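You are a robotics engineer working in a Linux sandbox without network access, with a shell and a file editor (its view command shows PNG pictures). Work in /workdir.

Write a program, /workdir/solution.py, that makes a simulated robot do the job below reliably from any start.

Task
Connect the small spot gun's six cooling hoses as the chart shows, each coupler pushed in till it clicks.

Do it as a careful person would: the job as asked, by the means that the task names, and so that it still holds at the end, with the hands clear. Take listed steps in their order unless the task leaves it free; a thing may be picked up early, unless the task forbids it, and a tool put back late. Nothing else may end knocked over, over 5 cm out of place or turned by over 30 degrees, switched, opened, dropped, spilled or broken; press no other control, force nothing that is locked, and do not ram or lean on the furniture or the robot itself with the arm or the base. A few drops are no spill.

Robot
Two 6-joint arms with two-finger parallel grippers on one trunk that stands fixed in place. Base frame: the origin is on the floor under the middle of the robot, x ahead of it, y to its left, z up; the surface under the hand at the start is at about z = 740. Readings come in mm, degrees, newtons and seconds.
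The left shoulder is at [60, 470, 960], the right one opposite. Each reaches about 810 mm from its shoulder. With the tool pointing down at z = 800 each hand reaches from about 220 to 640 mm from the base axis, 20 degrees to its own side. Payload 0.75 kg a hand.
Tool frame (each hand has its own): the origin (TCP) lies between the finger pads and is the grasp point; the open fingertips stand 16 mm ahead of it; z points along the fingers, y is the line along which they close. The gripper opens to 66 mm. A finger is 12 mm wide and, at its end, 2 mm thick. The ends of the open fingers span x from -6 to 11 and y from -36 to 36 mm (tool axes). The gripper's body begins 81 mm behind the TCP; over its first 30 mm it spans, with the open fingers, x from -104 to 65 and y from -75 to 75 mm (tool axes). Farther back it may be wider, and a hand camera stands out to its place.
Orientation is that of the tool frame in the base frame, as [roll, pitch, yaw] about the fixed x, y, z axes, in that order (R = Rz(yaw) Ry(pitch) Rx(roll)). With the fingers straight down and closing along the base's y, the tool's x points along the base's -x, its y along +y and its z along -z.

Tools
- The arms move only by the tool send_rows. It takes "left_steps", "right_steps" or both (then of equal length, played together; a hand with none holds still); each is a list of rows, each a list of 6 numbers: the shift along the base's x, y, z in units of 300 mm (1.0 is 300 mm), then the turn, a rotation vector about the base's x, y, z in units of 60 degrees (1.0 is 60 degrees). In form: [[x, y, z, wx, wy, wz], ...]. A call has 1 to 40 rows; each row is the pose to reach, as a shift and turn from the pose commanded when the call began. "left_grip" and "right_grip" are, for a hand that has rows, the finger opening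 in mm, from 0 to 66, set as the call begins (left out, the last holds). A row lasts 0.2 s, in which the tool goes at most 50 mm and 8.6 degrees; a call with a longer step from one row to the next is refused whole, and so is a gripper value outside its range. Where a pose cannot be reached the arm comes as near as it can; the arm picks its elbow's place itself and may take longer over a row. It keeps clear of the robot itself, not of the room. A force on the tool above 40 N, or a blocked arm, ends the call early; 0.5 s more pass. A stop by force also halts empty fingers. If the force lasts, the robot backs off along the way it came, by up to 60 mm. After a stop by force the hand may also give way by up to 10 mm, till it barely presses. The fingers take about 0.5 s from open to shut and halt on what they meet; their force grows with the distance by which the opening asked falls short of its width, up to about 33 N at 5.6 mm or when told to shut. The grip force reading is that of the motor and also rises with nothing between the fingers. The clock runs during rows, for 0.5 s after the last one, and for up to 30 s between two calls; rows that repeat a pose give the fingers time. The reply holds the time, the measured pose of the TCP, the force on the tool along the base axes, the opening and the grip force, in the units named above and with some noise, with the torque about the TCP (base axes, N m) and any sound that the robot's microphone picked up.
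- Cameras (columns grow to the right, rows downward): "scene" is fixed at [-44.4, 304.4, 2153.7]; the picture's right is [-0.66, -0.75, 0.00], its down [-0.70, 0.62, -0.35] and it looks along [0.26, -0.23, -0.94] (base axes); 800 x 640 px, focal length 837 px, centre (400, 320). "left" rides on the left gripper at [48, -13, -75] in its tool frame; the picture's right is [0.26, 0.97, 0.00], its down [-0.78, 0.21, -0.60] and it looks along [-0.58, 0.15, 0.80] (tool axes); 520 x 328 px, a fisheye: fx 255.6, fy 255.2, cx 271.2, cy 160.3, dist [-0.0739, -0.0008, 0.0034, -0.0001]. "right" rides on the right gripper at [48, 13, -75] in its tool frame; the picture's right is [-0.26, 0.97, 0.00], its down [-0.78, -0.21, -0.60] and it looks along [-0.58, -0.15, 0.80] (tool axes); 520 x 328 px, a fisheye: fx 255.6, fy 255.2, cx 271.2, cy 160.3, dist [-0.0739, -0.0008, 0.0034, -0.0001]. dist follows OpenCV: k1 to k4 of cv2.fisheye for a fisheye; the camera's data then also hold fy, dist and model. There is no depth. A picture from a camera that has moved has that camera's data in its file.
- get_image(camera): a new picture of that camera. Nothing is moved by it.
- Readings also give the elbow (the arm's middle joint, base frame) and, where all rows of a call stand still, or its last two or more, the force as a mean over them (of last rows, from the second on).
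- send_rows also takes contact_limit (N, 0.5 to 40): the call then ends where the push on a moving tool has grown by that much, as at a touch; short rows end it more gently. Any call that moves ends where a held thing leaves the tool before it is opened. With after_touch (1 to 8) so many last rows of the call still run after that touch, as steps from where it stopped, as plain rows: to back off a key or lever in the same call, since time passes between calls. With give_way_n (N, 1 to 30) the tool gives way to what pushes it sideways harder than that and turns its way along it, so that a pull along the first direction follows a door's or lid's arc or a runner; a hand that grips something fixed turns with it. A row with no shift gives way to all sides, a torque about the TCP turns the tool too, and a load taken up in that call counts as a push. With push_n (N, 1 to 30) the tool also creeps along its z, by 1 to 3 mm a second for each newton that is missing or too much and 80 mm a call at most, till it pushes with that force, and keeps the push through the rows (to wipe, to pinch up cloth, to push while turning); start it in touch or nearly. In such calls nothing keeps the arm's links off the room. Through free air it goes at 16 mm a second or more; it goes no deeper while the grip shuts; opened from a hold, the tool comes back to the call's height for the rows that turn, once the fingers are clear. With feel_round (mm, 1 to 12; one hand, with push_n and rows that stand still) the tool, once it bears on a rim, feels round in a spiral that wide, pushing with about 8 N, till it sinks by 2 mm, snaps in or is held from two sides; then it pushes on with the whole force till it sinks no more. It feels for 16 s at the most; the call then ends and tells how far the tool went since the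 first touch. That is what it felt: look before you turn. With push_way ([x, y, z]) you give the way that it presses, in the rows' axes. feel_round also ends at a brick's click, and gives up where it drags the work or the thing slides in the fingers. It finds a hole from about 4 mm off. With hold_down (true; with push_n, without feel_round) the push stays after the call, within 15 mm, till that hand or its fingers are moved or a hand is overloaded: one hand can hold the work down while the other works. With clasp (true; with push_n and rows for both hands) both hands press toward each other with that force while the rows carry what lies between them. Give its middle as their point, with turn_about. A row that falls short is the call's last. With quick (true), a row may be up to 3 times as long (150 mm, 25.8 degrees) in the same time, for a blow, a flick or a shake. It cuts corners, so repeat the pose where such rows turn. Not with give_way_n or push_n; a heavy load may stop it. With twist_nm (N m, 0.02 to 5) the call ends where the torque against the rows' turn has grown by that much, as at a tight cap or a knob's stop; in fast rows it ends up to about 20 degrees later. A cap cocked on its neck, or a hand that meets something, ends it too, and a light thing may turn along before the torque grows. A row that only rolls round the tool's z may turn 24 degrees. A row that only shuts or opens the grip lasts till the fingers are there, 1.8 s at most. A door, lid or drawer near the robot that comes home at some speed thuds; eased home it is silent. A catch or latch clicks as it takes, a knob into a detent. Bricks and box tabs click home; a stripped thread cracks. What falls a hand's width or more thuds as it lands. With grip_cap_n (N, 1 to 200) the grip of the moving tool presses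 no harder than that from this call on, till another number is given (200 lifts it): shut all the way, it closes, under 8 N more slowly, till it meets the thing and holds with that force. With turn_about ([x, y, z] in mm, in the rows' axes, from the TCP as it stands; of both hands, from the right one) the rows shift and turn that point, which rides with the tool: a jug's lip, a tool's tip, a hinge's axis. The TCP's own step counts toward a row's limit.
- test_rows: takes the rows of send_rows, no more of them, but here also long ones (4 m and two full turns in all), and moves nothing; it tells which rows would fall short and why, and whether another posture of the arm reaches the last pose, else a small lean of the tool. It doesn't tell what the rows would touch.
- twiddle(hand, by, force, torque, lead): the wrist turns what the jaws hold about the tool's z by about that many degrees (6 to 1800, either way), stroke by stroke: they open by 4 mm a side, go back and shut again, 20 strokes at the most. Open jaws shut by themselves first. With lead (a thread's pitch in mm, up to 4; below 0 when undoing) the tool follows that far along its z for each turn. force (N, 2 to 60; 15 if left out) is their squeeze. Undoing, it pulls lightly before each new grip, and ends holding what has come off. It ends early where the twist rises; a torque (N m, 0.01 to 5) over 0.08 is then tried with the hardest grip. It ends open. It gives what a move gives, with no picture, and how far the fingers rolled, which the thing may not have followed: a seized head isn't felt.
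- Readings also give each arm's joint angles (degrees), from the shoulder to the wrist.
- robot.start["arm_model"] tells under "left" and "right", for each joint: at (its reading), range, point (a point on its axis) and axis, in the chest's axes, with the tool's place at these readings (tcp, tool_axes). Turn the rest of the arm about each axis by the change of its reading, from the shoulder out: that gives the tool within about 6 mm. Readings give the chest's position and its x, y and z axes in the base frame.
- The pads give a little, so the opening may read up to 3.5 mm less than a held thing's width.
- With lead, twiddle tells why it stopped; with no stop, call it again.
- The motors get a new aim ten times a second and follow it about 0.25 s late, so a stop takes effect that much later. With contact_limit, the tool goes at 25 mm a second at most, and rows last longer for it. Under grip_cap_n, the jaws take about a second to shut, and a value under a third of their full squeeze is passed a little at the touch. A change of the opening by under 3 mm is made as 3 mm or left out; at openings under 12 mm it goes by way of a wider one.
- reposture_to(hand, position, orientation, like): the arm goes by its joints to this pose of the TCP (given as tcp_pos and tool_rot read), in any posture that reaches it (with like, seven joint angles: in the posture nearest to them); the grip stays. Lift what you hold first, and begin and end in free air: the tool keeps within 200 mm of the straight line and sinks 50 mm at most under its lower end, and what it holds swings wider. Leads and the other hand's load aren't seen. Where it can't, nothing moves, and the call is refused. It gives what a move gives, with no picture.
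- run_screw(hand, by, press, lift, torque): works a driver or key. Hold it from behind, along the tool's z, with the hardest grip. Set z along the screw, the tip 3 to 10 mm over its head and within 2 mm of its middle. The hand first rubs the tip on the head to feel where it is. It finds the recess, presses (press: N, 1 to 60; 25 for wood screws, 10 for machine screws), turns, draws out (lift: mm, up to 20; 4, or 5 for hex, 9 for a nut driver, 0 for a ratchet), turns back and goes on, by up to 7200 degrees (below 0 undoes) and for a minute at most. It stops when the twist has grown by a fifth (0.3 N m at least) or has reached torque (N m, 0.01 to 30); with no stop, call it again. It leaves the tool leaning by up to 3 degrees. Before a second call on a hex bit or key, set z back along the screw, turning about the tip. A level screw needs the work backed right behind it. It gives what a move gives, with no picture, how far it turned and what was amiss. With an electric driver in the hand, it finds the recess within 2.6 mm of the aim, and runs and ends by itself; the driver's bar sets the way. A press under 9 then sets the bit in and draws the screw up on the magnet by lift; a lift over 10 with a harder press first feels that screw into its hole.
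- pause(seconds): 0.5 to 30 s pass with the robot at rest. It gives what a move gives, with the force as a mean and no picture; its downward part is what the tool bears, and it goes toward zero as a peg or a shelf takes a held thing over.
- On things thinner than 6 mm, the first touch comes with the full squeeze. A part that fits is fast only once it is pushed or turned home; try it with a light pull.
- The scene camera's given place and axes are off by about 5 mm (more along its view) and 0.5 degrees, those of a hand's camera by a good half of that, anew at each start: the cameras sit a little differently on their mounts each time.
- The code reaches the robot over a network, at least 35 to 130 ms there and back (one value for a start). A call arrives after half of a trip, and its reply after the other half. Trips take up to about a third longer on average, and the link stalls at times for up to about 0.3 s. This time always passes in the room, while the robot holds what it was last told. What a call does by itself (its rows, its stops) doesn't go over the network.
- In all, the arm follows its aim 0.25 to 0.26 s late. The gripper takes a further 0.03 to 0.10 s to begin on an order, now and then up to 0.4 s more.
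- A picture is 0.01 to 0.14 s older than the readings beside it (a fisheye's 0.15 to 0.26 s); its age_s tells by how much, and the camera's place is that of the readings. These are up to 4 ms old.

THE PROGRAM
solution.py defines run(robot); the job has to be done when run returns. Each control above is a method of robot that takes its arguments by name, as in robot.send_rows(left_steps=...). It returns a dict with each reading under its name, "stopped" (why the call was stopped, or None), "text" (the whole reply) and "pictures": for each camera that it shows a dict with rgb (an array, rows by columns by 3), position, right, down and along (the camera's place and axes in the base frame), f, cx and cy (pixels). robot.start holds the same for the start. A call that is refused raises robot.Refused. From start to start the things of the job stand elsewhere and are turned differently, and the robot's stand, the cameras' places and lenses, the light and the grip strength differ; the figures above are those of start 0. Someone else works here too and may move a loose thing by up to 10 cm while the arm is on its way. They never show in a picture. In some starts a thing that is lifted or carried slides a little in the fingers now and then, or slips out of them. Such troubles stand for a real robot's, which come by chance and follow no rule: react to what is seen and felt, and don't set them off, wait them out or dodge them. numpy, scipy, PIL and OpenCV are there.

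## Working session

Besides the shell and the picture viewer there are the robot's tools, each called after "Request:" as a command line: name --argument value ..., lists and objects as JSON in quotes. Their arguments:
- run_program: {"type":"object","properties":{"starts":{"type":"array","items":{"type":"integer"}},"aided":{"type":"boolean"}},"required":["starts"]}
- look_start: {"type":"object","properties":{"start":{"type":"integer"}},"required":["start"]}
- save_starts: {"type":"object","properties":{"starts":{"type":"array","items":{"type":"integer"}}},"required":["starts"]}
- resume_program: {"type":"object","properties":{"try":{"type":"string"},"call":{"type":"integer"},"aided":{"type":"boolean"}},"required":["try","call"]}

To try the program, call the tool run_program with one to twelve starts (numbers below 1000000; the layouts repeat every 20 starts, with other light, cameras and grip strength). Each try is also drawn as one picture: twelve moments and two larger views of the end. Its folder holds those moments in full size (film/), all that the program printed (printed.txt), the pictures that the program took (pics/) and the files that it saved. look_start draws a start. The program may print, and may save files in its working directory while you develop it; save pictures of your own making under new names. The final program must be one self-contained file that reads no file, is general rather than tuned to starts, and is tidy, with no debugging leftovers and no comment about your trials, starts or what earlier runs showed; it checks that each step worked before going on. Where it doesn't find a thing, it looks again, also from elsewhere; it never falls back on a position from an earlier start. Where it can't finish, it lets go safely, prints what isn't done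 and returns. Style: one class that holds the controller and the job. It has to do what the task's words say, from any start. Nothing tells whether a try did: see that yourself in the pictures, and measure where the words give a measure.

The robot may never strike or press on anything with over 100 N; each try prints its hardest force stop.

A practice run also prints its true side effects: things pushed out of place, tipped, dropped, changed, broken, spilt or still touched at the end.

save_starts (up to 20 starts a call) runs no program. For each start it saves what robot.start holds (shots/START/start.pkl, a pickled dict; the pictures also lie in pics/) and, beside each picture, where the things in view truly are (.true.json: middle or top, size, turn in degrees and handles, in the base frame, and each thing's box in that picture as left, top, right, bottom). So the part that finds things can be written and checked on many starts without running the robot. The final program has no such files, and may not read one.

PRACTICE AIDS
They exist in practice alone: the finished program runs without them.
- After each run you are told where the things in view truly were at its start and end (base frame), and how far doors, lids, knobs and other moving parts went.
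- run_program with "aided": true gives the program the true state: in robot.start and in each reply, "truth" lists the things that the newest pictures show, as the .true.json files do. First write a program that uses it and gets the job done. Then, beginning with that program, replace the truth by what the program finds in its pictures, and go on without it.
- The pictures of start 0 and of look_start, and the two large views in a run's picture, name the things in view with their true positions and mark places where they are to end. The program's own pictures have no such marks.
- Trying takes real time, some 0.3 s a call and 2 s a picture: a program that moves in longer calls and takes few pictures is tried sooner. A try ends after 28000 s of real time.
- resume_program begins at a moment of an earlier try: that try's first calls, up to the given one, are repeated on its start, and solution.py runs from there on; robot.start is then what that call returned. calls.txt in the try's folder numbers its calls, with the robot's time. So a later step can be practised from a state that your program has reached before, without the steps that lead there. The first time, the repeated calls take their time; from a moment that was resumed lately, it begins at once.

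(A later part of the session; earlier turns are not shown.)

```bash
cd /workdir; sed -n 1,520p main.py
```

```text
"""Connects the spot gun's six cooling hoses as its chart shows.

The scene camera finds the gun and traces the hoses. One coupler at a time is then picked up and
pushed into its socket, guided by the camera of the hand that holds it. Lengths are in mm, angles in
degrees, and poses are 4 x 4 matrices in the base frame.
"""
import itertools
from collections import namedtuple

import cv2
import numpy as np
from numpy.linalg import inv, norm
from scipy.spatial.distance import cdist
from scipy.spatial.transform import Rotation as Rot

EX, EY, EZ = np.eye(3)
HANDS = ('left', 'right')

# The chart: the two sockets of each hose, the left one first.
CHART = {'blue': ['A1', '2C', '3E'], 'red': ['B4', '5D', '6F']}
COLOUR = {name: colour for colour, pairs in CHART.items() for name in ''.join(pairs)}
PARTNER = {a: b for pairs in CHART.values() for pair in pairs for a, b in (pair, pair[::-1])}

# The gun's frame lies in the mouth of socket 1, with x into the socket and z up.
SOCKET_Y = dict(zip('AB123456CDEF', (166, 130, 0, -36, -72, -108, -144, -180, -245, -281, -374, -410)))
BORE_RADIUS, LABEL = 4.9, np.array([7.5, 0, 25.2])
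GUN_BLOCKS = [((2, 130), (45, 256), (-60, 80)), ((2, 130), (-430, 45), (-60, 42)), ((70, 130), (-430, 45), (42, 85))]
TABLE_EDGE_X, TABLE_EDGE_Y = -297, 359
TABLE_Z, HOSE_Z, LYING_Z, SOCKET_Z, CARRY_Z, TRAVEL_Z = 740, 744.5, 748.5, 802, 852, 930

# A coupler's frame lies in the middle of its body, with x toward its tip. Parts: from, to, radius, surface.
NOTHING, TINT, BRASS, STEEL = range(4)
COUPLER = [(-31, -25, 4.5, TINT), (-25, -15, 5.6, STEEL), (-15, 7, 8.5, TINT), (7, 14, 8.5, BRASS),
           (14, 15, 8.2, TINT), (15, 29, 4.0, BRASS)]
TIP, SEATED, STUB, HOSE_LENGTH, TRACE_STEP = 29, -15, 27, 446, 5

# A finger's end as its camera sees it, and the room that the gripper takes up (tool frame, y from the opening).
FINGER_RIDGE, FINGER_TIP, FINGER_HEEL, FINGER_BACK = np.array(
    [[10.0, 9.1, 6.8], [8.3, .8, 19.4], [-1.7, .3, 18.1], [-8.7, 2.3, -.9]])
GRIPPER_BOXES = np.array([[(-4, 9), (-40, 4), (12, 19.4)], [(-9, 11), (-40, 12), (-2, 12)],
                          [(-15, 20), (-40, 22), (-20, -2)], [(-25, 45), (-40, 36), (-62, -20)],
                          [(-40, 70), (-40, 62), (-200, -62)], [(-104, 0), (-40, 15), (-200, -81)]])
LOOK_OPENING, GRASP_OPENING = 44, 26

# Pushes on a coupler in newtons, each with the depth that its tip must have reached before.
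PUSHES = [(1, -9), (4, -9), (8, 1), (13, 6), (30, 7), (13, 7), (38, 7), (13, 7), (46, 7)]

UPPER_ARM, FOREARM, HAND_LENGTH = 305.9, 300, 200
TOOL_IN_WRIST = np.column_stack([-EZ, EY, EX])
DEAD_BAND = np.array([.14, 1.0, .33, .1, .22, .1])
STIFFNESS = np.array([220, 265, 227, 110, 110, 110])  # N m per radian

CHANNELS = {'red': (1, -2, .3), 'blue': (-.7, -.6, 1), 'brass': (.2, .8, -1), 'light': (.33, .33, .33)}

End = namedtuple('End', 'pose score socket')
Hose = namedtuple('Hose', 'colour path ends')
Edges = namedtuple('Edges', 'points along brighter channels')
Grasp = namedtuple('Grasp', 'cost hand colour thing behind held way_out')
Plan = namedtuple('Plan', 'cost grasp socket goal')


# Geometry

def unit(v):
    return v / np.maximum(norm(v, axis=-1, keepdims=True), 1e-12)


def turn(rotvec):
    return Rot.from_rotvec(rotvec, degrees=True).as_matrix()


def rotvec(R):
    return Rot.from_matrix(R[..., :3, :3]).as_rotvec(degrees=True)


def pose(position=(0, 0, 0), rotation=np.eye(3)):
    T = np.tile(np.eye(4), np.shape(position)[:-1] + (1, 1))
    T[..., :3, :3], T[..., :3, 3] = rotation, position
    return T


def level_pose(position, yaw):
    return pose(position, turn(yaw * EZ))


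def apply(T, points):
    return np.asarray(points, float) @ T[:3, :3].T + T[:3, 3]


def heading(yaw, pitch=0):
    yaw, pitch = np.broadcast_arrays(np.radians(yaw), np.radians(pitch))
    return np.stack([np.cos(yaw) * np.cos(pitch), np.sin(yaw) * np.cos(pitch), np.sin(pitch)], -1)


def bearing(v):
    return np.degrees(np.arctan2(v[..., 1], v[..., 0]))


def wrap(angle):
    return (angle + 180) % 360 - 180


def lattice(*axes):
    return np.stack(np.meshgrid(*axes, indexing='ij'), -1).reshape(-1, len(axes)).astype(float)


def span(reach, step):
    return np.arange(-round(reach / step), round(reach / step) + 1) * step


# Arms

def joints_at(shoulder, T):
    """Waist, upper arm, elbow and the three wrist angles that put the tool at T."""
    wrist = T[..., :3, 3] - HAND_LENGTH * T[..., :3, 2] - shoulder
    reach = norm(wrist, axis=-1)
    slope = np.degrees(np.arcsin(wrist[..., 2] / reach))
    up, down = (np.degrees(np.arccos(np.clip((a * a + reach ** 2 - b * b) / (2 * a * reach), -1, 1)))
                for a, b in ((UPPER_ARM, FOREARM), (FOREARM, UPPER_ARM)))
    forearm = Rot.from_euler('ZY', np.stack([bearing(wrist), down - slope], -1), degrees=True)
    hand = (forearm.inv() * Rot.from_matrix(T[..., :3, :3] @ TOOL_IN_WRIST.T)).as_euler('XYX', degrees=True)
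    return np.concatenate([np.stack([bearing(wrist), slope + up, up + down], -1), hand], -1)


def tool_at(shoulder, q):
    waist, upper, lower = q[..., 0], q[..., 1], q[..., 1] - q[..., 2]
    forearm = Rot.from_euler('ZY', np.stack([waist, -lower], -1), degrees=True)
    R = (forearm * Rot.from_euler('XYX', q[..., 3:], degrees=True)).as_matrix() @ TOOL_IN_WRIST
    wrist = shoulder + UPPER_ARM * heading(waist, upper) + FOREARM * heading(waist, lower)
    return pose(wrist + HAND_LENGTH * R[..., 2], R)


def tool_yaw(shoulder, T):
    """The tool's yaw, counted through the range of the wrist."""
    waist = bearing(T[:3, 3] - HAND_LENGTH * T[:3, 2] - shoulder)
    return waist + wrap(bearing(T[:3, 1]) - 90 - waist)


def route(shoulder, poses, stride=28):
    """Closely spaced tool poses on the straight lines from the first pose through the others."""
    legs = []
    for A, B in zip(poses, poses[1:]):
        spin = (tool_yaw(shoulder, B) - tool_yaw(shoulder, A)) * EZ
        rest, shift = rotvec(turn(-spin) @ B[:3, :3] @ A[:3, :3].T), (B - A)[:3, 3]
        count = int(max(norm(shift) / stride, (norm(spin) + norm(rest)) / 5)) + 1
        k = np.arange(1, count + 1)[:, None] / count
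        legs.append(pose(A[:3, 3] + k * shift, turn(k * spin) @ turn(k * rest) @ A[:3, :3]))
    return np.concatenate(legs)


def strain(shoulder, poses):
    """Cost of going through the poses: it grows near the arm's limits and is infinite beyond them."""
    q = joints_at(shoulder, route(shoulder, poses))
    lift, elbow, pitch = q[:, 1].min(), q[:, 2].min(), q[:, 4].min()
    if (lift < 10.5 or elbow < 20 or pitch < 10 or (abs(q) > [120, 175, 160, 120, 121, 168]).any()
            or (abs(np.diff(q, axis=0)) > 40).any()):
        return np.inf
    return .4 * max(40 - elbow, 0) + .3 * max(25 - pitch, 0)


def holding(tilt, radius=8.5):
    """Pose of the tool in the frame of the thing that it holds, leaning back over the hose by tilt."""
    R = turn(-tilt * EY) @ np.diag([-1, 1, -1])
    return pose([-4.5, 0, -7.3 if radius > 5 else -5] - R @ (FINGER_TIP * [1, 0, 1]), R)


def hovering(tool):
    return tool @ pose([12, 0, -50])


def raised(T, height):
    return pose([T[0, 3], T[1, 3], max(T[2, 3], height)], T[:3, :3])


def clearance(tool, opening, balls):
    """Least distance between the gripper and the balls (x, y, z, radius)."""
    p = apply(inv(tool), balls[:, :3])
    p[:, 1] = abs(p[:, 1]) - opening / 2
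    out = np.maximum(GRIPPER_BOXES[..., 0] - p[:, None], p[:, None] - GRIPPER_BOXES[..., 1])
    distance = norm(np.maximum(out, 0), axis=-1) + np.minimum(out.max(-1), 0)
    return (distance.min(1) - balls[:, 3]).min(initial=np.inf)


# Pictures

def pixels(pic, points):
    x, y, z = np.moveaxis((points - pic['position']) @ np.transpose([pic['right'], pic['down'], pic['along']]), -1, 0)
    if pic.get('model') == 'fisheye':
        r = np.maximum(np.hypot(x, y), 1e-9)
        t = np.arctan2(r, z)
        scale = t * np.polyval([*pic['dist'][::-1], 1], t * t) / r
    else:
        scale = 1 / np.maximum(z, 1e-6)
    return np.stack([pic['f'] * x * scale + pic['cx'], pic.get('fy', pic['f']) * y * scale + pic['cy']], -1)


def in_picture(pic, uv):
    return ((uv > 1) & (uv < np.array(pic['rgb'].shape[1::-1]) - 2)).all(-1)


def sample(image, uv):
    flat = uv.reshape(-1, 2).astype(np.float32)
    padded = np.concatenate([flat, np.zeros((512 - len(flat) % 512, 2), np.float32)]).reshape(-1, 512, 2)
    values = cv2.remap(image, padded, None, cv2.INTER_LINEAR, borderMode=cv2.BORDER_REPLICATE)
    return values.reshape((-1,) + image.shape[2:])[:len(flat)].reshape(uv.shape[:-1] + image.shape[2:])


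def colour_maps(pic):
    """How red, blue, brassy and dark each pixel is (0 to 1), with the table taken as white."""
    if 'maps' not in pic:
        rgb = pic['rgb'].astype(np.float32)
        uv = pixels(pic, lattice(np.arange(200, 520, 5), np.arange(-500, 500, 5), [TABLE_Z]))
        table = sample(rgb, uv[in_picture(pic, uv)])
        white = np.median(table[table.min(1) >= .7 * np.percentile(table.min(1), 85)], 0)
        r, g, b = np.moveaxis(rgb / white, -1, 0)
        maps = dict(red=(r - g - abs(g - b)) / .65, blue=(b - np.maximum(r, g)) / .52,
                    brass=(np.minimum(r, g) - b - np.maximum(r - g - .25, 0)) / .35,
                    dark=(.45 - np.maximum.reduce([r, g, b])) / .1)
        pic['maps'] = {name: np.clip(m, 0, 1) for name, m in maps.items()}
    return pic['maps']


def seen(pic, name, points):
    """A colour map's values where the picture shows these points."""
    uv = pixels(pic, points)
    return sample(colour_maps(pic)[name], uv) * in_picture(pic, uv)


# The scene camera's view

def find_gun(pic):
    """Pose of the gun by its row of sockets and labels, and how well these fit."""
    def scores(places):
        total = 0
        for name, offset in SOCKET_Y.items():
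            at = np.column_stack([places[:, :2], np.full(len(places), SOCKET_Z)]) + offset * heading(places[:, 2] + 90)
            for shift, weight in (((0, -7, 0), 1), ((0, 7, 0), 1), ((3, 0, 10), 1), ((0, 0, -8), 1),
                                  ((0, -18, 0), -2), ((0, 18, 0), -2)):
                total = total + weight * seen(pic, 'brass', at + shift)
            total = total + sum(seen(pic, COLOUR[name], at + LABEL + side * EY) for side in (-8, 8))
        return total / (4 * len(SOCKET_Y))

    coarse = lattice(np.arange(400, 660, 4), np.arange(-100, 350, 4), span(9, 1.5))
    fine = coarse[scores(coarse).argmax()] + lattice(span(5, .5), span(4, .5), span(1.5, .25))
    score = scores(fine)
    x, y, yaw = fine[score.argmax()]
    return level_pose([x, y, SOCKET_Z], yaw), score.max()


def socket_pose(gun, name):
    return gun @ pose(SOCKET_Y[name] * EY)


def blank_gun(pic, gun):
    """Clears the gun out of the colour maps, and adds maps of all that may hide a hose."""
    maps = colour_maps(pic)
    cover = np.zeros_like(maps['red'])
    for ys, top in (((45, 250), 80), ((-428, 45), 42)):
        corners = pixels(pic, apply(gun, np.vstack([lattice([0], ys, [-12]), lattice([8, 400], ys, [-20, top])])))
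        cv2.fillConvexPoly(cover, cv2.convexHull(corners.round().astype(np.int32)), 1)
    for name in ('red', 'blue', 'brass'):
        maps[name] *= 1 - cover
    for colour, other in itertools.permutations(CHART):
        maps['over ' + colour] = cv2.dilate(np.maximum.reduce([cover, maps[other], maps['brass'], maps['dark']]),
                                            np.ones((3, 3)))


def coupler_scores(pic, colour, places):
    """How well a lying coupler fits at each (x, y, yaw)."""
    centre = np.column_stack([places[:, :2], np.full(len(places), LYING_Z)])
    axis, side = heading(places[:, 2]), heading(places[:, 2] + 90)

    def mean(name, along, across):
        return np.mean([seen(pic, name, centre + s * axis + t * side) for s in along for t in across], 0)

    body = mean(colour, (-12, -4, 3), (-6, 0, 6)) - .3 * mean(colour, (-10, 0), (-12, 12))
    brass = (mean('brass', (11,), (-5, 0, 5)) + 2 * mean('brass', (19, 25), (-1.5, 1.5))) / 3
    neck = mean(colour, (-30, -35), (-2, 2)) - mean(colour, (-21, -19), (-2, 2))
    return np.minimum(.4 * body + .35 * brass + .25 * neck, 2 * np.minimum(body, brass))


def find_couplers(pic, colour, seated):
    """What looks like a lying coupler of that colour, apart from the seated ones."""
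    spots = lattice(np.arange(130, 660, 2.5), np.arange(-620, 620, 2.5), [LYING_Z])
    spots = spots[seen(pic, colour, spots) > .5]
    around = np.vstack([radius * heading(np.arange(0, 360, 15)) for radius in (11, 22)])
    spots = spots[seen(pic, 'brass', spots[:, None] + around).max(1) > .35]
    for end in seated:
        spots = spots[norm(pixels(pic, spots) - pixels(pic, end.pose[:3, 3]), axis=1) > 7]
    places = np.column_stack([np.repeat(spots[:, :2], 36, 0), np.tile(np.arange(0, 360, 10), len(spots))])
    scores, found = coupler_scores(pic, colour, places), []
    while len(found) < 9 - len(seated) and scores.max(initial=0) > .4:
        near = places[scores.argmax()] + lattice(span(2, .5), span(2, .5), span(9, 1.5))
        fine = coupler_scores(pic, colour, near)
        x, y, yaw = near[fine.argmax()]
        found.append(End(level_pose([x, y, LYING_Z], yaw), fine.max(), None))
        scores[norm(places[:, :2] - (x, y), axis=1) < 13] = 0
    return found


def hose_height(distance):
    """Height of a hose at that distance from a seated coupler."""
    k = min(max(distance, 0) / 170, 1)
    return SOCKET_Z - (SOCKET_Z - HOSE_Z) * k * k * (3 - 2 * k)


def follow(pic, colour, start, goals):
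    """The best course of a hose from one end to each goal, and (under None) to anywhere: cost and points."""
    turns = np.array([-22, -13, -7, -3, 0, 3, 7, 13, 22])
    from_socket, to_socket = bool(start.socket), any(goal.socket for goal in goals)
    slack = 4 + 7 * (from_socket + to_socket)
    at, yaw = apply(start.pose, [-STUB * EX]), bearing(-start.pose[None, :3, 0])
    cost, bend = np.zeros(1), np.zeros(1)
    trail, best = [(at, [0])], {}

    def keep(key, totals, tail):
        i = totals.argmin()
        total, points = totals[i], list(tail)
        if total < best.get(key, [np.inf])[0]:
            for layer, parents in trail[::-1]:
                points.append(layer[i])
                i = parents[i]
            best[key] = total, np.array(points[::-1])

    for length in range(TRACE_STEP, HOSE_LENGTH + 4 * slack, TRACE_STEP):
        z = hose_height(min(length if from_socket else np.inf, HOSE_LENGTH - length if to_socket else np.inf))
        parent, change = np.repeat(np.arange(len(at)), len(turns)), np.tile(turns, len(at))
        yaw = yaw[parent] + change
        at = at[parent] + heading(yaw) * np.sqrt(TRACE_STEP ** 2 - (z - at[0, 2]) ** 2)
        at[:, 2] = z
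        cut = seen(pic, colour, at + np.array([-7, -2.2, 2.2, 7])[:, None, None] * heading(yaw + 90))
        ridge = (cut[1] + cut[2]) / 4 + np.maximum(cut[1] - cut[0], cut[2] - cut[3]) / 2
        misfit = 1 - np.maximum(ridge, .5 * seen(pic, 'over ' + colour, at))
        cost = cost[parent] + 2 * misfit ** 2 + (change / 16) ** 2 + ((change - bend[parent]) / 12) ** 2
        order = np.argsort(cost)
        cells = np.column_stack([at[order, :2] / 1.5, yaw[order] / 4]).astype(int) @ [1, 10 ** 4, 10 ** 8]
        alive = order[np.sort(np.unique(cells, return_index=True)[1])[:600]]
        at, yaw, cost, bend = at[alive], yaw[alive], cost[alive], .6 * bend[parent[alive]] + .4 * change[alive]
        trail.append((at, parent[alive]))
        if abs(length - HOSE_LENGTH) < TRACE_STEP / 2 and not to_socket:
            keep(None, cost, [])
        for k, goal in enumerate(goals if length > HOSE_LENGTH - 4 * slack else []):
            along, aside, _ = apply(inv(goal.pose), at).T
            short, skew = -STUB - along, 1 - heading(yaw) @ goal.pose[:3, 0]
            totals = (cost * HOSE_LENGTH / length + (aside / 2.5) ** 2 + 20 * skew
                      + ((length + short - HOSE_LENGTH) / slack) ** 2)
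            keep(k, np.where((abs(short - 3) < 5) & (abs(aside) < 8), totals, np.inf), [])
    return best


def trace_hoses(pic, colour, gun, plugged):
    """The likeliest ways to read the picture as the hoses of that colour, best first: cost and hoses."""
    ends = [End(socket_pose(gun, name) @ pose(SEATED * EX), 1, name) for name in plugged if COLOUR[name] == colour]
    seated = set(range(len(ends)))
    ends += find_couplers(pic, colour, ends)
    options = []
    for i, end in enumerate(ends):
        later = set(range(i + 1, len(ends)))
        if end.socket and PARTNER[end.socket] in plugged:
            later = {j for j in later if ends[j].socket == PARTNER[end.socket]}
            if not later:
                continue
        else:
            later -= seated
        later = sorted(later)
        for k, (cost, path) in follow(pic, colour, end, [ends[j] for j in later]).items():
            joined = [i] if k is None else [i, later[k]]
            options.append((cost - sum(30 * (ends[j].score - .4) for j in joined), joined, path))
    options = sorted(options, key=lambda option: option[0])[:40]
    cells = [set(path[:, :2] // 6 @ [1, 1000]) for *_, path in options]
    readings = []
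    for count in range(len(CHART[colour]) + 1):
        for chosen in itertools.combinations(range(len(options)), count):
            used = [j for k in chosen for j in options[k][1]]
            if len(set(used)) == len(used):
                shared = sum(len(cells[k]) for k in chosen) - len(set().union(*(cells[k] for k in chosen)))
                missing = 60 * (len(CHART[colour]) - count) + 100 * len(seated - set(used))
                readings.append((sum(options[k][0] for k in chosen) + .3 * shared + missing, chosen))
    return [(total, [Hose(colour, options[k][2], [ends[j] for j in options[k][1]]) for k in chosen])
            for total, chosen in sorted(readings)[:30]]


def hose_balls(hose):
    """A hose and its couplers as balls (x, y, z, radius), in their order along it."""
    def coupler(end):
        return [[*apply(end.pose, s * EX), radius] for s, radius in
                ((26, 4), (19, 4), (10, 8.5), (3, 8.5), (-4, 8.5), (-11, 8.5), (-20, 5.6))]

    balls = coupler(hose.ends[0]) + [[*point, 4.5] for point in hose.path]
    return np.array(balls + (coupler(hose.ends[1])[::-1] if hose.ends[1:] else []))


# The hand cameras' view

def register(scene, pic, centre, offset):
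    """The offset from the scene picture's frame to a hand picture's around a point, and how well they match."""
    def patch(picture, middle, reach):
        spots = middle + lattice(span(reach, 2), span(reach, 2), [0])
        shown = in_picture(picture, pixels(picture, spots)) * (1 - seen(picture, 'dark', spots))
        maps = np.stack([seen(picture, name, spots) for name in ('red', 'blue', 'brass')] + [shown], -1)
        return cv2.GaussianBlur(maps.reshape(reach + 1, reach + 1, 4).astype(np.float32), (0, 0), 1.3)

    def overlay(a, b):
        return cv2.matchTemplate(np.ascontiguousarray(a), np.ascontiguousarray(b), cv2.TM_CCORR)

    near, far = patch(pic, centre + offset, 84), patch(scene, centre, 60)
    bell = np.exp(-.5 * (span(60, 2) / 30) ** 2).astype(np.float32)
    weighted = far[..., :3] * np.outer(bell, bell)[..., None]
    match = 2 * overlay(near[..., :3], weighted) / (
        overlay((near[..., :3] ** 2).sum(-1), np.outer(bell, bell))
        + overlay(near[..., 3], (far[..., :3] * weighted).sum(-1)) + 15)
    shifts = lattice(span(24, 2), span(24, 2), [0])
    best = (match.ravel() - (norm(shifts, axis=1) / 60) ** 2).argmax()
    return offset + shifts[best], match.ravel()[best]


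def coupler_surface(eye, targets, margin=0):
    """What of a coupler the rays from eye through the targets meet first (the coupler's frame)."""
    d = targets - eye
    a, b = np.maximum((d[:, 1:] ** 2).sum(1), 1e-12), d[:, 1:] @ eye[1:]
    forward = np.where(abs(d[:, 0]) < 1e-9, 1e-9, d[:, 0])
    nearest, met = np.full(len(d), np.inf), np.full(len(d), NOTHING)
    for start, stop, radius, surface in COUPLER:
        square = b * b - a * (eye[1:] @ eye[1:] - (radius + margin) ** 2)
        root = np.sqrt(np.maximum(square, 0))
        faces = np.array([start - margin - eye[0], stop + margin - eye[0]])[:, None] / forward
        enter, leave = np.maximum((-b - root) / a, faces.min(0)), np.minimum((-b + root) / a, faces.max(0))
        hit = (square > 0) & (enter < leave) & (enter < nearest)
        nearest[hit], met[hit] = enter[hit], surface
    return met


def radial(angle):
    return np.roll(heading(angle), 1, -1)


def flanks(eye, start, stop, radius):
    """Points on the two outlines of a cylinder along x, as seen from eye."""
    facing, spread = bearing(eye[1:]), np.degrees(np.arccos(min(radius / norm(eye[1:]), 1)))
    along = np.arange(start + 1, stop - .5, 1.5)[:, None] * EX
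    return np.vstack([along + radius * radial(facing + side * spread) for side in (-1, 1)])


def coupler_edges(eye, colour):
    sides = np.vstack([flanks(eye, *part[:3]) for part in COUPLER[1:]])
    rims = np.vstack([s * EX + radius * radial(np.linspace(0, 360, int(radius * 4.5), endpoint=False)) for s, radius in
                      ((-25, 4.5), (-25, 5.6), (-15, 5.6), (-15, 8.5), (7, 8.5), (14, 8.5), (28.5, 3.8))])
    points, along = np.vstack([sides, rims]), np.vstack([np.tile(EX, (len(sides), 1)), unit(np.cross(EX, rims))])
    across = unit(np.cross(along, points - eye))
    met = [coupler_surface(eye, points + k * across) for k in (-.9, -.15, .15, .9)]
    tint, brass = ((met[2] == surface) * 1 - (met[1] == surface) for surface in (TINT, BRASS))
    side = np.where(tint != 0, tint, brass)
    keep = (met[0] == met[1]) & (met[2] == met[3]) & (side != 0)
    return Edges(points[keep], along[keep], (across * side[:, None])[keep], np.where(tint != 0, colour, 'brass')[keep])


def hose_edges(eye, colour):
    points = flanks(eye, -14, 14, 4.5)
    return Edges(points, np.tile(EX, (len(points), 1)), points * [0, -1, -1], np.full(len(points), colour))


def finger_edges(opening):
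    rows = [((a + k * (b - a) + opening / 2 * EY) * mirror, unit(b - a) * mirror, np.multiply(out, mirror), 'light')
            for mirror in ([1, 1, 1], [1, -1, 1])
            for a, b, out, count in ((FINGER_TIP, FINGER_RIDGE, [1, 0, 1], 10), (FINGER_TIP, FINGER_HEEL, [0, -1, 1], 6),
                                     (FINGER_HEEL, FINGER_BACK, [-1, -1, 0], 10))
            for k in np.linspace(.15, .85, count)]
    return Edges(*map(np.array, zip(*rows)))


def socket_edges(name, plugged, reach):
    """Outlines of the labels and of the empty bores within reach of a socket, in that socket's frame."""
    rows = []
    for other, y in SOCKET_Y.items():
        centre = (y - SOCKET_Y[name]) * EY
        if norm(centre) <= reach:
            if other not in plugged:
                rows += [(centre + BORE_RADIUS * out, np.cross(EX, out), out, 'brass')
                         for out in radial(np.arange(0, 360, 18))]
            rows += [(centre + LABEL + side * half * out + k * run, run, -side * out, COLOUR[other])
                     for out, run, half, length in ((EY, EZ, 12, 8), (EZ, EY, 10, 10))
                     for side in (-1, 1) for k in np.linspace(-length, length, 7)]
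    return Edges(*map(np.array, zip(*rows)))


def edge_pixels(pic, T, edges):
    """Pixels of the edge points, and the normals there toward the brighter side."""
    uv = pixels(pic, apply(T, edges.points))
    normal = unit(pixels(pic, apply(T, edges.points + .1 * edges.along)) - uv)[:, ::-1] * [1, -1]
    side = ((pixels(pic, apply(T, edges.points + .1 * edges.brighter)) - uv) * normal).sum(1)
    return uv, normal * np.sign(side)[:, None]


def edge_rises(pic, edges, uv, normal, blur):
    """How much each edge's channel rises across it, with the edges at the pixels uv (..., edges, 2)."""
    rises = np.zeros(uv.shape[:-1], np.float32)
    for name in set(edges.channels):
        if (name, blur) not in pic:
            pic[name, blur] = cv2.GaussianBlur(pic['rgb'].astype(np.float32) @ np.float32(CHANNELS[name]), (0, 0), blur)
        these = edges.channels == name
        at, step = uv[..., these, :], max(blur, 1) * normal[these]
        rises[..., these] = sample(pic[name, blur], at + step) - sample(pic[name, blur], at - step)
    return rises * in_picture(pic, uv)


def search(pic, T, edges, doubt):
    """The pose near T, by random trials, at which the edges fit best; doubt is T's error along and about its axes."""
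    rng, moves = np.random.default_rng(0), np.zeros((1, 6))
    edges = Edges(*(part[::1 + len(part) // 110] for part in edges))
    normal = edge_pixels(pic, T, edges)[1]
    for spread, blur, count in ((1, 4, 4000), (.35, 2.5, 1500), (.15, 1.5, 1000)):
        moves = rng.choice(moves, count) + spread * rng.normal(size=(count, 6)) * doubt
        points = edges.points @ turn(moves[:, 3:]).transpose(0, 2, 1) + moves[:, None, :3]
        score = np.tanh(edge_rises(pic, edges, pixels(pic, apply(T, points)), normal, blur) / 40).sum(1)
        moves = moves[np.argsort(.3 * ((moves / doubt) ** 2).sum(1) - score)[:30]]
    return T @ pose(moves[0, :3], turn(moves[0, 3:]))


def fit(pic, guess, outline, doubt):
    """A thing's pose near the guess, its edges, and how well the picture bears out each of them (0 to 1)."""
```

```bash
cd /workdir; sed -n 520,1100p main.py
```

```text
    """A thing's pose near the guess, its edges, and how well the picture bears out each of them (0 to 1)."""
    doubt = np.array(doubt, float)
    T = search(pic, guess, outline(guess), doubt)
    for reach in (4, 3, 2, 1.5, 1.5):
        edges = outline(T)
        uv, normal = edge_pixels(pic, T, edges)
        offsets = span(reach + .5, .25)
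        rises = edge_rises(pic, edges, uv + offsets[:, None, None] * normal, normal, .7)
        peak = np.clip(rises.argmax(0), 1, len(offsets) - 2)
        a, b, c = (rises[peak + k, np.arange(len(uv))] for k in (-1, 0, 1))
        found = offsets[peak] + .25 * np.clip((a - c) / np.minimum(2 * (a - 2 * b + c), -1e-3), -.5, .5)
        weight = np.clip((b - 6) / 14, 0, 1) * (peak == rises.argmax(0))
        nudged = (pixels(pic, apply(T @ pose(e[:3], turn(e[3:])), edges.points)) for e in .01 * np.eye(6))
        J = np.column_stack([((moved - uv) * normal).sum(1) / .01 for moved in nudged])
        off, step = np.r_[(inv(guess) @ T)[:3, 3], rotvec(inv(guess) @ T)], np.zeros(6)
        for scale in (reach, reach / 2, reach / 3, reach / 3):
            w = weight / (1 + ((found - J @ step) / scale) ** 2) ** 2
            step = np.linalg.solve(J.T @ (J * w[:, None]) + np.diag(doubt ** -2), J.T @ (w * found) - off / doubt ** 2)
        T = T @ pose(step[:3], turn(step[3:]))
    return T, edges, weight * (abs(found - J @ step) < .9)


def fit_thing(pic, guess, colour, on_hose, doubt):
    """Pose of a coupler or of a stretch of hose, and the share of its outline that is seen."""
    edges_from = hose_edges if on_hose else coupler_edges
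    T, edges, support = fit(pic, guess, lambda T: edges_from(apply(inv(T), pic['position']), colour), doubt)
    DEBUG_FIT(pic, T, edges, support)  #D
    return T, support.mean()


def fit_socket(pic, guess, name, plugged, coupler, doubt, reach=170):
    """Pose of a socket, seen past the held coupler (if any), and the number of edge points that bear it out."""
    edges = socket_edges(name, plugged, reach)

    def outline(T):
        shown = in_picture(pic, pixels(pic, apply(T, edges.points)))
        if coupler is not None:
            points = apply(inv(coupler) @ T, edges.points)
            shown &= coupler_surface(apply(inv(coupler), pic['position']), points, 1) == NOTHING
        return Edges(*(part[shown] for part in edges))

    T, used, support = fit(pic, guess, outline, doubt)
    DEBUG_FIT(pic, T, used, support)  #D
    return T, support.sum()


class HoseFitter:
    """Controls the arms and does the job."""

    def __init__(self, robot):
        self.robot, self.reading = robot, robot.start
        chest = np.array(robot.start['chest position'])
        self.shoulder = {hand: chest + robot.start['arm_model'][hand]['point'][1] for hand in HANDS}
        self.command = {hand: self.read_pose(hand) for hand in HANDS}
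        self.side = {hand: np.zeros(6) for hand in HANDS}  # where each joint stands in its dead band, -1 to 1
        self.skew = {hand: pose() for hand in HANDS}  # from the tool's axes as they are read to the true ones
        self.camera_shift = {hand: np.zeros(3) for hand in HANDS}  # in the tool's frame
        self.offset = {hand: np.zeros(3) for hand in HANDS}  # from the scene camera's frame to the hand's
        self.gun_offset, self.gun_skew = {}, {}  # offset and skew as last seen at the sockets
        self.gun = self.gun_balls = self.scene = None
        self.hoses, self.plugged, self.failures = [], [], []
        self.in_doubt, self.shifts = False, 0

    # Moving

    def read_pose(self, hand):
        angles = self.reading[hand + '_tool_rot']
        return pose(self.reading[hand + '_tcp_pos'], Rot.from_euler('xyz', angles, degrees=True).as_matrix())

    def tool(self, hand):
        return self.read_pose(hand) @ self.skew[hand]

    def joints(self, hand, tool):
        return joints_at(self.shoulder[hand], tool @ inv(self.skew[hand]))

    def sag(self, hand):
        """How far each joint's command lies ahead of the joint, friction apart."""
        lead = joints_at(self.shoulder[hand], self.command[hand]) - self.joints(hand, self.tool(hand))
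        return wrap(lead) - self.side[hand] * DEAD_BAND

    def send(self, hand, poses, opening=None, **options):
        """Commands the poses as rows; tells whether they all ran."""
        if opening is not None:
            options[hand + '_grip'] = opening
        for first in range(0, len(poses), 40):
            rows, origin = poses[first:first + 40], self.command[hand]
            steps = np.hstack([(rows - origin)[:, :3, 3] / 300, rotvec(rows @ inv(origin)) / 60])
            self.reading = self.robot.send_rows(**{hand + '_steps': steps.tolist()}, **options)
            self.command[hand] = rows[-1]
            DEBUG_SEND(self, hand)  #D
            if self.reading['stopped'] or 'out of reach' in self.reading['text']:
                self.command[hand], self.side[hand] = self.read_pose(hand), np.zeros(6)
                return False
        return True

    def go(self, hand, *poses, opening=None, gain=1, stride=28):
        """Moves the tool through the poses, leading each joint across the dead band of its friction."""
        start = previous = self.joints(hand, self.tool(hand))
        side, sag, aims = self.side[hand], self.sag(hand), []
        for q in self.joints(hand, route(self.shoulder[hand], [self.tool(hand), *poses], stride)):
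            side = side + (np.sign(q - previous) - side) * np.minimum(abs(q - previous) / .1, 1)
            kept = np.exp(-(abs(q - start).max() / 30) ** 2)
            aims.append(start + gain * (q - start) + kept * sag + side * DEAD_BAND)
            previous = q
        self.side[hand] = side
        return self.send(hand, tool_at(self.shoulder[hand], np.array(aims + aims[-1:] * (1 + (len(aims) > 3)))), opening)

    def grip(self, hand, opening, **options):
        self.send(hand, np.array([self.command[hand]] * 2), opening, **options)
        return self.reading[hand + '_width']

    def press(self, hand, tool, held, sag, force):
        """Aims at that pose of the tool and pushes with that force along the axis of the held coupler."""
        shoulder, coupler, q = self.shoulder[hand], tool @ inv(held), self.joints(hand, tool)
        nudged = tool_at(shoulder, q + .01 * np.eye(6)) @ self.skew[hand] @ inv(held)
        levers = (inv(coupler) @ nudged)[:, 0, 3] / np.radians(.01) / 1000
        self.side[hand] = np.sign(force) * np.tanh((self.joints(hand, coupler @ pose(3 * EX) @ held) - q) / .1)
        goal = tool_at(shoulder, q + sag + self.side[hand] * DEAD_BAND + np.degrees(force * levers / STIFFNESS))
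        return self.send(hand, np.array([*route(shoulder, [self.command[hand], goal], 48 if force else 12), goal]))

    def parking(self, hand):
        return pose(self.shoulder[hand] * [1, 1.15, 1] + [140, 0, 90], np.diag([-1, 1, -1]))

    def park(self, hand):
        for _ in range(3):
            if self.go(hand, raised(self.tool(hand), TRAVEL_Z), self.parking(hand)):
                break

    def let_go(self, hand):
        self.grip(hand, GRASP_OPENING - 1)
        self.go(hand, self.tool(hand) @ pose(-40 * EZ), stride=15)

    # Looking

    def picture(self, camera):
        pic = dict(self.robot.get_image(camera=camera)['pictures'][camera])
        pic['position'] = np.array(pic['position'], float)
        if camera in HANDS:
            fix = self.tool(camera) @ pose(self.camera_shift[camera]) @ inv(self.read_pose(camera))
            pic.update({axis: fix[:3, :3] @ pic[axis] for axis in ('right', 'down', 'along')})
            pic['position'] = apply(fix, pic['position'])
        return pic

    def true_up(self, hand, name, socket):
        """Turns the tool's axes so that a socket that the hand has seen is square with the gun; returns that socket."""
        tool = self.tool(hand)
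        fix = pose(tool[:3, 3], self.gun[:3, :3] @ socket[:3, :3].T) @ pose(-tool[:3, 3])
        self.skew[hand] = self.gun_skew[hand] = inv(self.read_pose(hand)) @ fix @ tool
        self.gun_offset[hand] = (fix @ socket - socket_pose(self.gun, name))[:3, 3]
        return fix @ socket

    def locate_gun(self):
        for _ in range(3):
            gun, score = find_gun(self.picture('scene'))
            print('gun', gun[:3, 3], bearing(gun[:3, 0]), score)  #D
            if score > .4:
                faces = [lattice(*(np.linspace(a, b, int((b - a) / 9) + 2) for a, b in block)) for block in GUN_BLOCKS]
                points = np.vstack([p[((p == p.min(0)) | (p == p.max(0))).any(1)] for p in faces])
                self.gun, self.gun_balls = gun, np.column_stack([apply(gun, points), np.zeros(len(points))])
                return True
        return False

    def calibrate(self, hand):
        """Finds the camera's true place by the fingertips, and the gun as this hand sees it."""
        frames = []
        for name in ('B1A' if hand == 'left' else 'CD6'):
            socket = socket_pose(self.gun, name)
            view = socket @ pose([-95, 0, 35]) @ holding(20)
            for place in (pose(-60 * EX) @ raised(view, TRAVEL_Z), raised(view, TRAVEL_Z), view):
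                self.go(hand, place, opening=66)
                self.grip(hand, 66)
                pic, tool = self.picture(hand), self.tool(hand)
                frames.append(pic['rgb'])
            edges = finger_edges(self.reading[hand + '_width'])
            silhouette = dict(pic, rgb=np.maximum.reduce(frames))
            fingers, _, support = fit(silhouette, tool, lambda T: edges, [2.5, 2.5, 3.5, .01, .01, .01])
            DEBUG_FIT(silhouette, fingers, edges, support)  #D
            print(hand, 'fingers', apply(inv(tool), fingers[:3, 3]), support.mean().round(2))  #D
            if support.mean() < .6:
                continue
            self.camera_shift[hand] -= apply(inv(tool), fingers[:3, 3])
            pic['position'] += (tool - fingers)[:3, 3]
            found, count = fit_socket(pic, socket, name, self.plugged, None, [10, 10, 8, 3, 3, 4])
            print(hand, 'socket', (found - socket)[:3, 3], rotvec(found), count.round())  #D
            if count > 70:
                self.true_up(hand, name, found)
                self.offset[hand] = self.gun_offset[hand]
                return True
        return False

    def survey(self):
        """Traces all hoses in a new picture of the scene."""
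        self.scene = self.picture('scene')
        blank_gun(self.scene, self.gun)
        self.hoses, self.in_doubt = [], False
        for colour in CHART:
            readings = trace_hoses(self.scene, colour, self.gun, self.plugged)
            least, hoses = readings[0]
            self.hoses += hoses
            for hose in filter(self.half_done, hoses):
                rivals = [other for cost, others in readings if cost < least + 6 for other in others
                          if other.ends[0].socket == hose.ends[0].socket]
                self.in_doubt |= any(norm(other.path[-1] - hose.path[-1]) > 12 for other in rivals)
            DEBUG_READINGS(self, colour, readings)  #D

    def half_done(self, hose):
        return bool(hose.ends[0].socket) and PARTNER[hose.ends[0].socket] not in self.plugged

    # Planning

    def strain(self, hand, poses):
        return strain(self.shoulder[hand], [T @ inv(self.gun_skew[hand]) for T in poses])

    def grasps(self, hose, path, coupler, behind, tilts, flips=(0,)):
        """Ways to take a hose by the coupler at the end of its path, or that far behind the coupler."""
        thing = coupler
        if behind:
            i = len(path) - 1 - round((behind - STUB) / TRACE_STEP)
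            thing = level_pose(path[i], bearing(path[i + 2] - path[i - 2]))
        x, y, _ = apply(inv(self.gun), thing[:3, 3])
        if x < TABLE_EDGE_X + 3 or y > TABLE_EDGE_Y + 8 or thing[2, 3] > LYING_Z + 1:
            return
        own = hose_balls(hose)
        along = abs(np.arange(len(own)) - norm(own[:, :3] - thing[:3, 3], axis=1).argmin())
        others = np.vstack([own[along > 14]] + [hose_balls(other) for other in self.hoses if other is not hose])
        covered = behind or cdist(others[:, :2], apply(thing, [15 * EX, TIP * EX])[:, :2]).min() < 10
        clear = pose(12 * EZ) @ thing @ pose(-35 * EX if covered else (0, 0, 0))
        way_out = [pose(10 * EZ) @ thing, clear, pose(min(-70 - x, 0) * EX) @ raised(clear, CARRY_Z)]
        for tilt, flip in itertools.product(tilts, flips):
            held = level_pose((0, 0, 0), flip) @ holding(tilt, 4.5 if behind else 8.5)
            tool = thing @ held
            room = min(clearance(hovering(tool), LOOK_OPENING, self.gun_balls) - 4,
                       *(clearance(T @ held, GRASP_OPENING, self.gun_balls) for T in (thing, clear)))
            crowding = 3 - min(clearance(tool @ pose(-k * EZ), GRASP_OPENING, others) for k in (0, 20))
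            for hand in HANDS if room > 2 else ():
                way = [raised(hovering(tool), TRAVEL_Z), hovering(tool), tool] + [T @ held for T in way_out]
                failed = sum(1 + (hand == who) for who, where in self.failures if norm(where - thing[:3, 3]) < 15)
                cost = (self.strain(hand, [self.parking(hand)] + way) + max(12 - room, 0)
                        + 4 * max(crowding, 0) + 8 * failed + .1 * abs(tilt - 20) + .08 * behind)
                if cost < np.inf:
                    yield Grasp(cost, hand, hose.colour, thing, behind, held, way_out)

    def approach(self, name, roll):
        """Poses of a coupler above and before its socket, and pressed home."""
        socket, rolled = socket_pose(self.gun, name), turn(roll * EX)
        return [socket @ pose(place, rolled) for place in
                ([-TIP - 24, 0, CARRY_Z - SOCKET_Z], [-TIP - 24, 0, 14], [SEATED + 8, 0, 0])]

    def plug_plans(self, grasps, name, winding=None):
        """Ways to take a coupler straight to a socket; winding is the turn that leaves its hose a plain loop."""
        for grasp in grasps:
            shoulder, outward = self.shoulder[grasp.hand], 1 if grasp.hand == 'left' else -1
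            hemmed = any(SOCKET_Y[other] - SOCKET_Y[name] == 36 * outward for other in self.plugged)
            for roll in np.array([0, 8, 16] + [24] * (not hemmed)) * -outward:
                way = [T @ grasp.held for T in grasp.way_out[-1:] + self.approach(name, roll)]
                stretch = max(52 - joints_at(shoulder, way[-1])[2], 0)
                cost = grasp.cost + self.strain(grasp.hand, way) + .3 * stretch + (.3 if hemmed else .12) * abs(roll)
                spin = tool_yaw(shoulder, way[-1]) - tool_yaw(shoulder, way[0])
                if abs(spin - (wrap(spin) if winding is None else winding)) > 180:
                    cost += 35
                if cost < np.inf:
                    yield Plan(cost, grasp, name, roll)

    def easy_to_plug(self, coupler, name):
        """Whether one hand can take a coupler from there and plug it."""
        def within_reach(hand, poses):
            return self.strain(hand, [T @ holding(20) for T in poses]) < 6

        return any(within_reach(hand, [raised(coupler, CARRY_Z), coupler])
                   and within_reach(hand, self.approach(name, -16 if hand == 'left' else 16)) for hand in HANDS)

    def shift_plan(self, hose, path, grasp, name, winding):
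        """Where to lay a hose's end so that it lies clear and can be plugged from there."""
        socket = socket_pose(self.gun, name)[:3, 3]
        others = np.vstack([hose_balls(other) for other in self.hoses if other is not hose] + [self.gun_balls[:1]])
        spots = apply(self.gun, lattice(np.arange(TABLE_EDGE_X + 45, -90, 15), np.arange(-480, 300, 15), [0]))
        spots[:, 2] = LYING_Z
        if hose.ends[0].socket:
            spots = spots[abs(norm(spots - path[0], axis=1) - 290) < 90]
        yaw = bearing(grasp.thing[:3, 0])
        yaws = yaw + np.clip(wrap(bearing(spots - path[len(path) // 4]) - yaw), -40, 40)
        if winding is not None and abs(winding) > 150:
            yaws = np.full(len(spots), yaw + np.sign(winding) * 80)
        room = np.min([cdist((spots + s * heading(yaws))[:, :2], others[:, :2]).min(1) for s in (-25, 0, 25)], 0)
        moved = norm(spots - path[-1], axis=1)
        costs = np.maximum(40 - room, 0) + .04 * moved + .02 * norm(spots - socket, axis=1) + 50 * (moved < 60)
        for i in np.argsort(costs)[:250]:
            coupler = level_pose(spots[i], yaws[i])
            goal = coupler @ pose([-min(grasp.behind, 110), 0, grasp.thing[2, 3] - LYING_Z])
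            way = [T @ grasp.held for T in (grasp.way_out[-1], raised(goal, CARRY_Z - 30), goal)]
            if self.easy_to_plug(coupler, name) and self.strain(grasp.hand, way) < 8:
                return Plan(grasp.cost + .3 * costs[i] + 25 + 8 * self.shifts, grasp, None, goal)
        return None

    def end_plans(self, hose, path, end, names, winding=None):
        """Ways to plug a hose's end into one of the named sockets, or else to shift it."""
        plans = []
        if end is not None:
            grasps = list(self.grasps(hose, path, end.pose, 0, (20, 28, 12)))
            doubt = 60 * self.in_doubt + 60 * max(.6 - end.score, 0)
            plans = [plan._replace(cost=plan.cost + doubt)
                     for name in names for plan in self.plug_plans(grasps, name, winding)]
        if min((plan.cost for plan in plans), default=np.inf) > 25:
            grasps = [grasp for behind in [0] * (end is not None) + list(range(50, 280, 15))
                      for grasp in self.grasps(hose, path, end and end.pose, behind, (0, 20), (0, 180))]
            for grasp in sorted(grasps, key=lambda grasp: grasp.cost)[:8]:
                plan = self.shift_plan(hose, path, grasp, names[0], winding)
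                if plan:
                    return plans + [plan]
        return plans

    def second_end_plans(self, hose):
        first = hose.ends[0].socket
        name = PARTNER[first]
        turned = wrap(np.diff(bearing(np.diff(hose.path, axis=0)), prepend=180)).sum()
        winding = 180 * np.sign(SOCKET_Y[first] - SOCKET_Y[name]) - turned
        return self.end_plans(hose, hose.path, hose.ends[1] if hose.ends[1:] else None, [name], winding)

    def first_end_plans(self, hose):
        """Plans for both ends of a loose hose; they cost more where the other end would need a shift."""
        pairs = [pair for pair in CHART[hose.colour] if not set(pair) & set(self.plugged)]
        ends = [(hose.path[::-1], hose.ends[0]), (hose.path, hose.ends[1] if hose.ends[1:] else None)]
        for path, end in ends if pairs else ():
            names = [pair[int(path[-1, 1] < path[0, 1])] for pair in pairs]
            extra = {None: 0}
            for name in names:
                socket = socket_pose(self.gun, name)[:3, 3] * [1, 1, 0] + [-100, 0, LYING_Z]
                away = path[0] - socket
                dragged = level_pose(socket + away * min(400 / norm(away), 1), bearing(path[0] - path[4]))
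                extra[name] = 0 if self.easy_to_plug(dragged, PARTNER[name]) else 6
            for plan in self.end_plans(hose, path, end, names):
                yield plan._replace(cost=plan.cost + extra[plan.socket])

    def best_plan(self):
        """Finishes a hose that is half done, and else starts one, the nearer to the gun the sooner."""
        plans = [plan for hose in filter(self.half_done, self.hoses) for plan in self.second_end_plans(hose)]
        if not plans:
            gaps = [(max(-apply(inv(self.gun), hose.path)[:, 0].max(), 0), k)
                    for k, hose in enumerate(self.hoses) if not hose.ends[0].socket]
            for gap, k in sorted(gaps):
                delay = .3 * min(gap, 120) + .1 * gap
                if delay < min((plan.cost for plan in plans), default=np.inf):
                    plans += [plan._replace(cost=plan.cost + delay) for plan in self.first_end_plans(self.hoses[k])]
        return min(plans, key=lambda plan: plan.cost, default=None)

    # Handling

    def pick(self, grasp):
        """Takes hold of the thing and lifts it; tells whether it is held."""
        hand, centre, on_hose = grasp.hand, grasp.thing[:3, 3], bool(grasp.behind)
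        self.skew[hand] = pose(rotation=turn(rotvec(self.gun_skew[hand]) * EZ))
        hover = hovering(pose(self.offset[hand]) @ grasp.thing @ grasp.held)
        if not self.go(hand, raised(hover, TRAVEL_Z), hover, opening=LOOK_OPENING):
            return False
        pic = self.picture(hand)
        offset, match = register(self.scene, pic, centre, self.offset[hand])
        doubts = ([.1, 3, 3, .01, 1, 8], [.1, 2, 3, .01, 1, 4]) if on_hose else ([4, 3, 5, .01, 3, 5], [2, 2, 3, .01, 2, 3])
        thing, share = fit_thing(pic, pose(offset) @ grasp.thing, grasp.colour, on_hose, doubts[0])
        print('  hover: reg', offset, round(match, 2), 'fit', thing[:3, 3] - centre, rotvec(inv(grasp.thing) @ thing), round(share, 2))  #D
        if match < .45 or share < .35:
            return False
        self.go(hand, thing @ grasp.held @ pose(-20 * EZ), opening=GRASP_OPENING, stride=15)
        thing, share = fit_thing(self.picture(hand), thing, grasp.colour, on_hose, doubts[1])
        print('  near: fit', thing[:3, 3] - centre, rotvec(inv(grasp.thing) @ thing), round(share, 2))  #D
        if share < .35:
            return False
        self.offset[hand] = (self.offset[hand] + thing[:3, 3] - centre) / 2
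        for height in (7, 2, 0):
            self.go(hand, thing @ grasp.held @ pose(-height * EZ), stride=10)
            print('   at', apply(inv(thing), (self.tool(hand) @ inv(grasp.held))[:3, 3]), self.reading[hand + '_ft_force'])  #D
        self.grip(hand, 0, grip_cap_n=15 if on_hose else 200)
        print('  width', self.reading[hand + '_width'], self.reading[hand + '_finger_force'])  #D
        if self.holds(grasp):
            shift = pose((self.tool(hand) - grasp.thing @ grasp.held)[:3, 3])
            self.go(hand, *(shift @ T @ grasp.held for T in grasp.way_out), stride=15)
        return self.holds(grasp)

    def holds(self, grasp):
        low, high = (3, 11) if grasp.behind else (12.5, 18.5)
        return low < self.reading[grasp.hand + '_width'] < high

    def lay_down(self, grasp, goal):
        goal = pose(self.offset[grasp.hand] + 4 * EZ) @ goal
        for height, stride in ((CARRY_Z - 30, 20), (goal[2, 3] + 12, 15), (0, 8)):
            self.go(grasp.hand, raised(goal, height) @ grasp.held, stride=stride)
        self.let_go(grasp.hand)

    def sight(self, grasp, name, held, doubt):
        """The tool's pose in the held coupler's frame, or None if coupler or socket aren't seen as they should be."""
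        hand = grasp.hand
        pic, tool = self.picture(hand), self.tool(hand)
        play = np.array([3, 1, 3, .01, 5, 2]) * min(doubt / 3, 1)
        coupler, share = fit_thing(pic, tool @ inv(held), grasp.colour, False, play)
        socket, count = fit_socket(pic, self.socket(hand, name), name, self.plugged, coupler, [doubt] * 3 + [doubt / 4] * 3)
        slip = grasp.held @ inv(tool) @ coupler
        print('  sight: slip', slip[:3, 3], rotvec(slip), round(share, 2), 'socket', (socket - socket_pose(self.gun, name))[:3, 3], rotvec(socket), round(count), 'tip', apply(inv(socket) @ coupler, TIP * EX))  #D
        firm = self.holds(grasp) and abs(slip[0, 3]) < 6 and abs(slip[2, 3]) < 5 and norm(rotvec(slip)) < 14
        if not firm or share < .35 or count < 25:
            return None
        self.true_up(hand, name, socket)
        return inv(coupler) @ tool

    def socket(self, hand, name):
        """A socket's pose as this hand finds it."""
        return pose(self.gun_offset[hand]) @ socket_pose(self.gun, name)

    def aim(self, hand, name, held, tip):
        """The tool's pose that lines the coupler up with the socket, its tip at that place of the socket's frame."""
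        socket, axes = self.socket(hand, name), (self.tool(hand) @ inv(held))[:3, :3]
        lined_up = turn(np.degrees(np.cross(axes[:, 0], socket[:3, 0]))) @ axes
        return pose(apply(socket, tip - TIP * EX), lined_up) @ held

    def push_in(self, hand, name, held, aside):
        """Feeds the coupler into the bore in small steps, then pushes it home; tells whether it clicked."""
        def tip():
            return apply(inv(self.socket(hand, name)) @ self.tool(hand) @ inv(held), TIP * EX)

        def ahead(step):
            return self.aim(hand, name, held, (tip()[0] + step) * EX + aside)

        for _ in range(12):
            if tip()[0] < 0:
                self.go(hand, ahead(3), gain=.85)
                print('   tip', tip(), self.reading[hand + '_ft_force'])  #D
        sag, clicked = self.sag(hand), False
        for force, least_depth in PUSHES:
            if clicked or not least_depth < tip()[0] < 24:
                break
            if not self.press(hand, ahead(2.5), held, sag, force):
                sag = np.zeros(6)
            clicked = 'snap' in self.reading['text']
            print('   press', force, tip(), self.reading[hand + '_ft_force'], 'STOP' * bool(self.reading['stopped']), 'SNAP' * clicked)  #D
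        self.press(hand, self.tool(hand), held, sag, 0)
        return clicked

    def plug(self, grasp, name, roll):
        """Carries the held coupler to its socket and pushes it in; tells whether it clicked."""
        hand = grasp.hand
        self.skew[hand] = self.gun_skew[hand]
        self.go(hand, *(pose(self.gun_offset[hand]) @ T @ grasp.held for T in self.approach(name, roll)[:2]), stride=20)
        held = self.sight(grasp, name, grasp.held, 6)
        for aside in ([0, 0, 0], [0, 0, 0], [0, 0, 0], [0, 0, 1.2], [0, 1.2, 0], [0, -1.2, 0], [0, 0, -1.2]):
            if held is None:
                break
            for gap in (19, 14):
                self.go(hand, self.aim(hand, name, held, -gap * EX), stride=12)
            held = self.sight(grasp, name, held, 2)
            if held is not None:
                if self.push_in(hand, name, held, np.array(aside)):
                    return True
                for gap in (8, 24):
                    self.go(hand, self.aim(hand, name, held, -gap * EX), stride=6)
                held = self.sight(grasp, name, held, 4)
        return False

    def carry_out(self, plan):
        """Tells whether the plan worked. The hand ends empty."""
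        grasp = plan.grasp
        if not self.pick(grasp):
            self.let_go(grasp.hand)
            return False
        if plan.socket is None:
            self.lay_down(grasp, plan.goal)
            self.shifts += 1
        elif self.plug(grasp, plan.socket, plan.goal):
            self.let_go(grasp.hand)
            self.plugged.append(plan.socket)
            self.shifts, self.failures = 0, []
        else:
            if self.holds(grasp):
                self.go(grasp.hand, self.approach(plan.socket, plan.goal)[0] @ grasp.held, grasp.way_out[-1] @ grasp.held)
                self.lay_down(grasp, grasp.thing)
            return False
        return True

    def run(self):
        for hand in HANDS:
            self.park(hand)
        if not self.locate_gun():
            print('Nothing is connected: the gun was not found.')
            return
        for hand in HANDS:
            ready = self.calibrate(hand)
            self.park(hand)
            if not ready:
                print(f'Nothing is connected: the {hand} hand did not see the sockets.')
                return
        for _ in range(45):
            self.survey()
            if len(self.plugged) == len(SOCKET_Y):
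                break
            plan = self.best_plan()
            DEBUG_PLAN(self, plan)  #D
            if plan:
                if not self.carry_out(plan):
                    self.failures.append((plan.grasp.hand, plan.grasp.thing[:3, 3]))
                    print('  FAILED')  #D
                self.park(plan.grasp.hand)
        left = ['-'.join(sorted(pair)) for pairs in CHART.values() for pair in pairs if not set(pair) <= set(self.plugged)]
        print('Not connected: ' + ', '.join(left) if left else 'All six hoses are connected.')


def run(robot):
    HoseFitter(robot).run()
```

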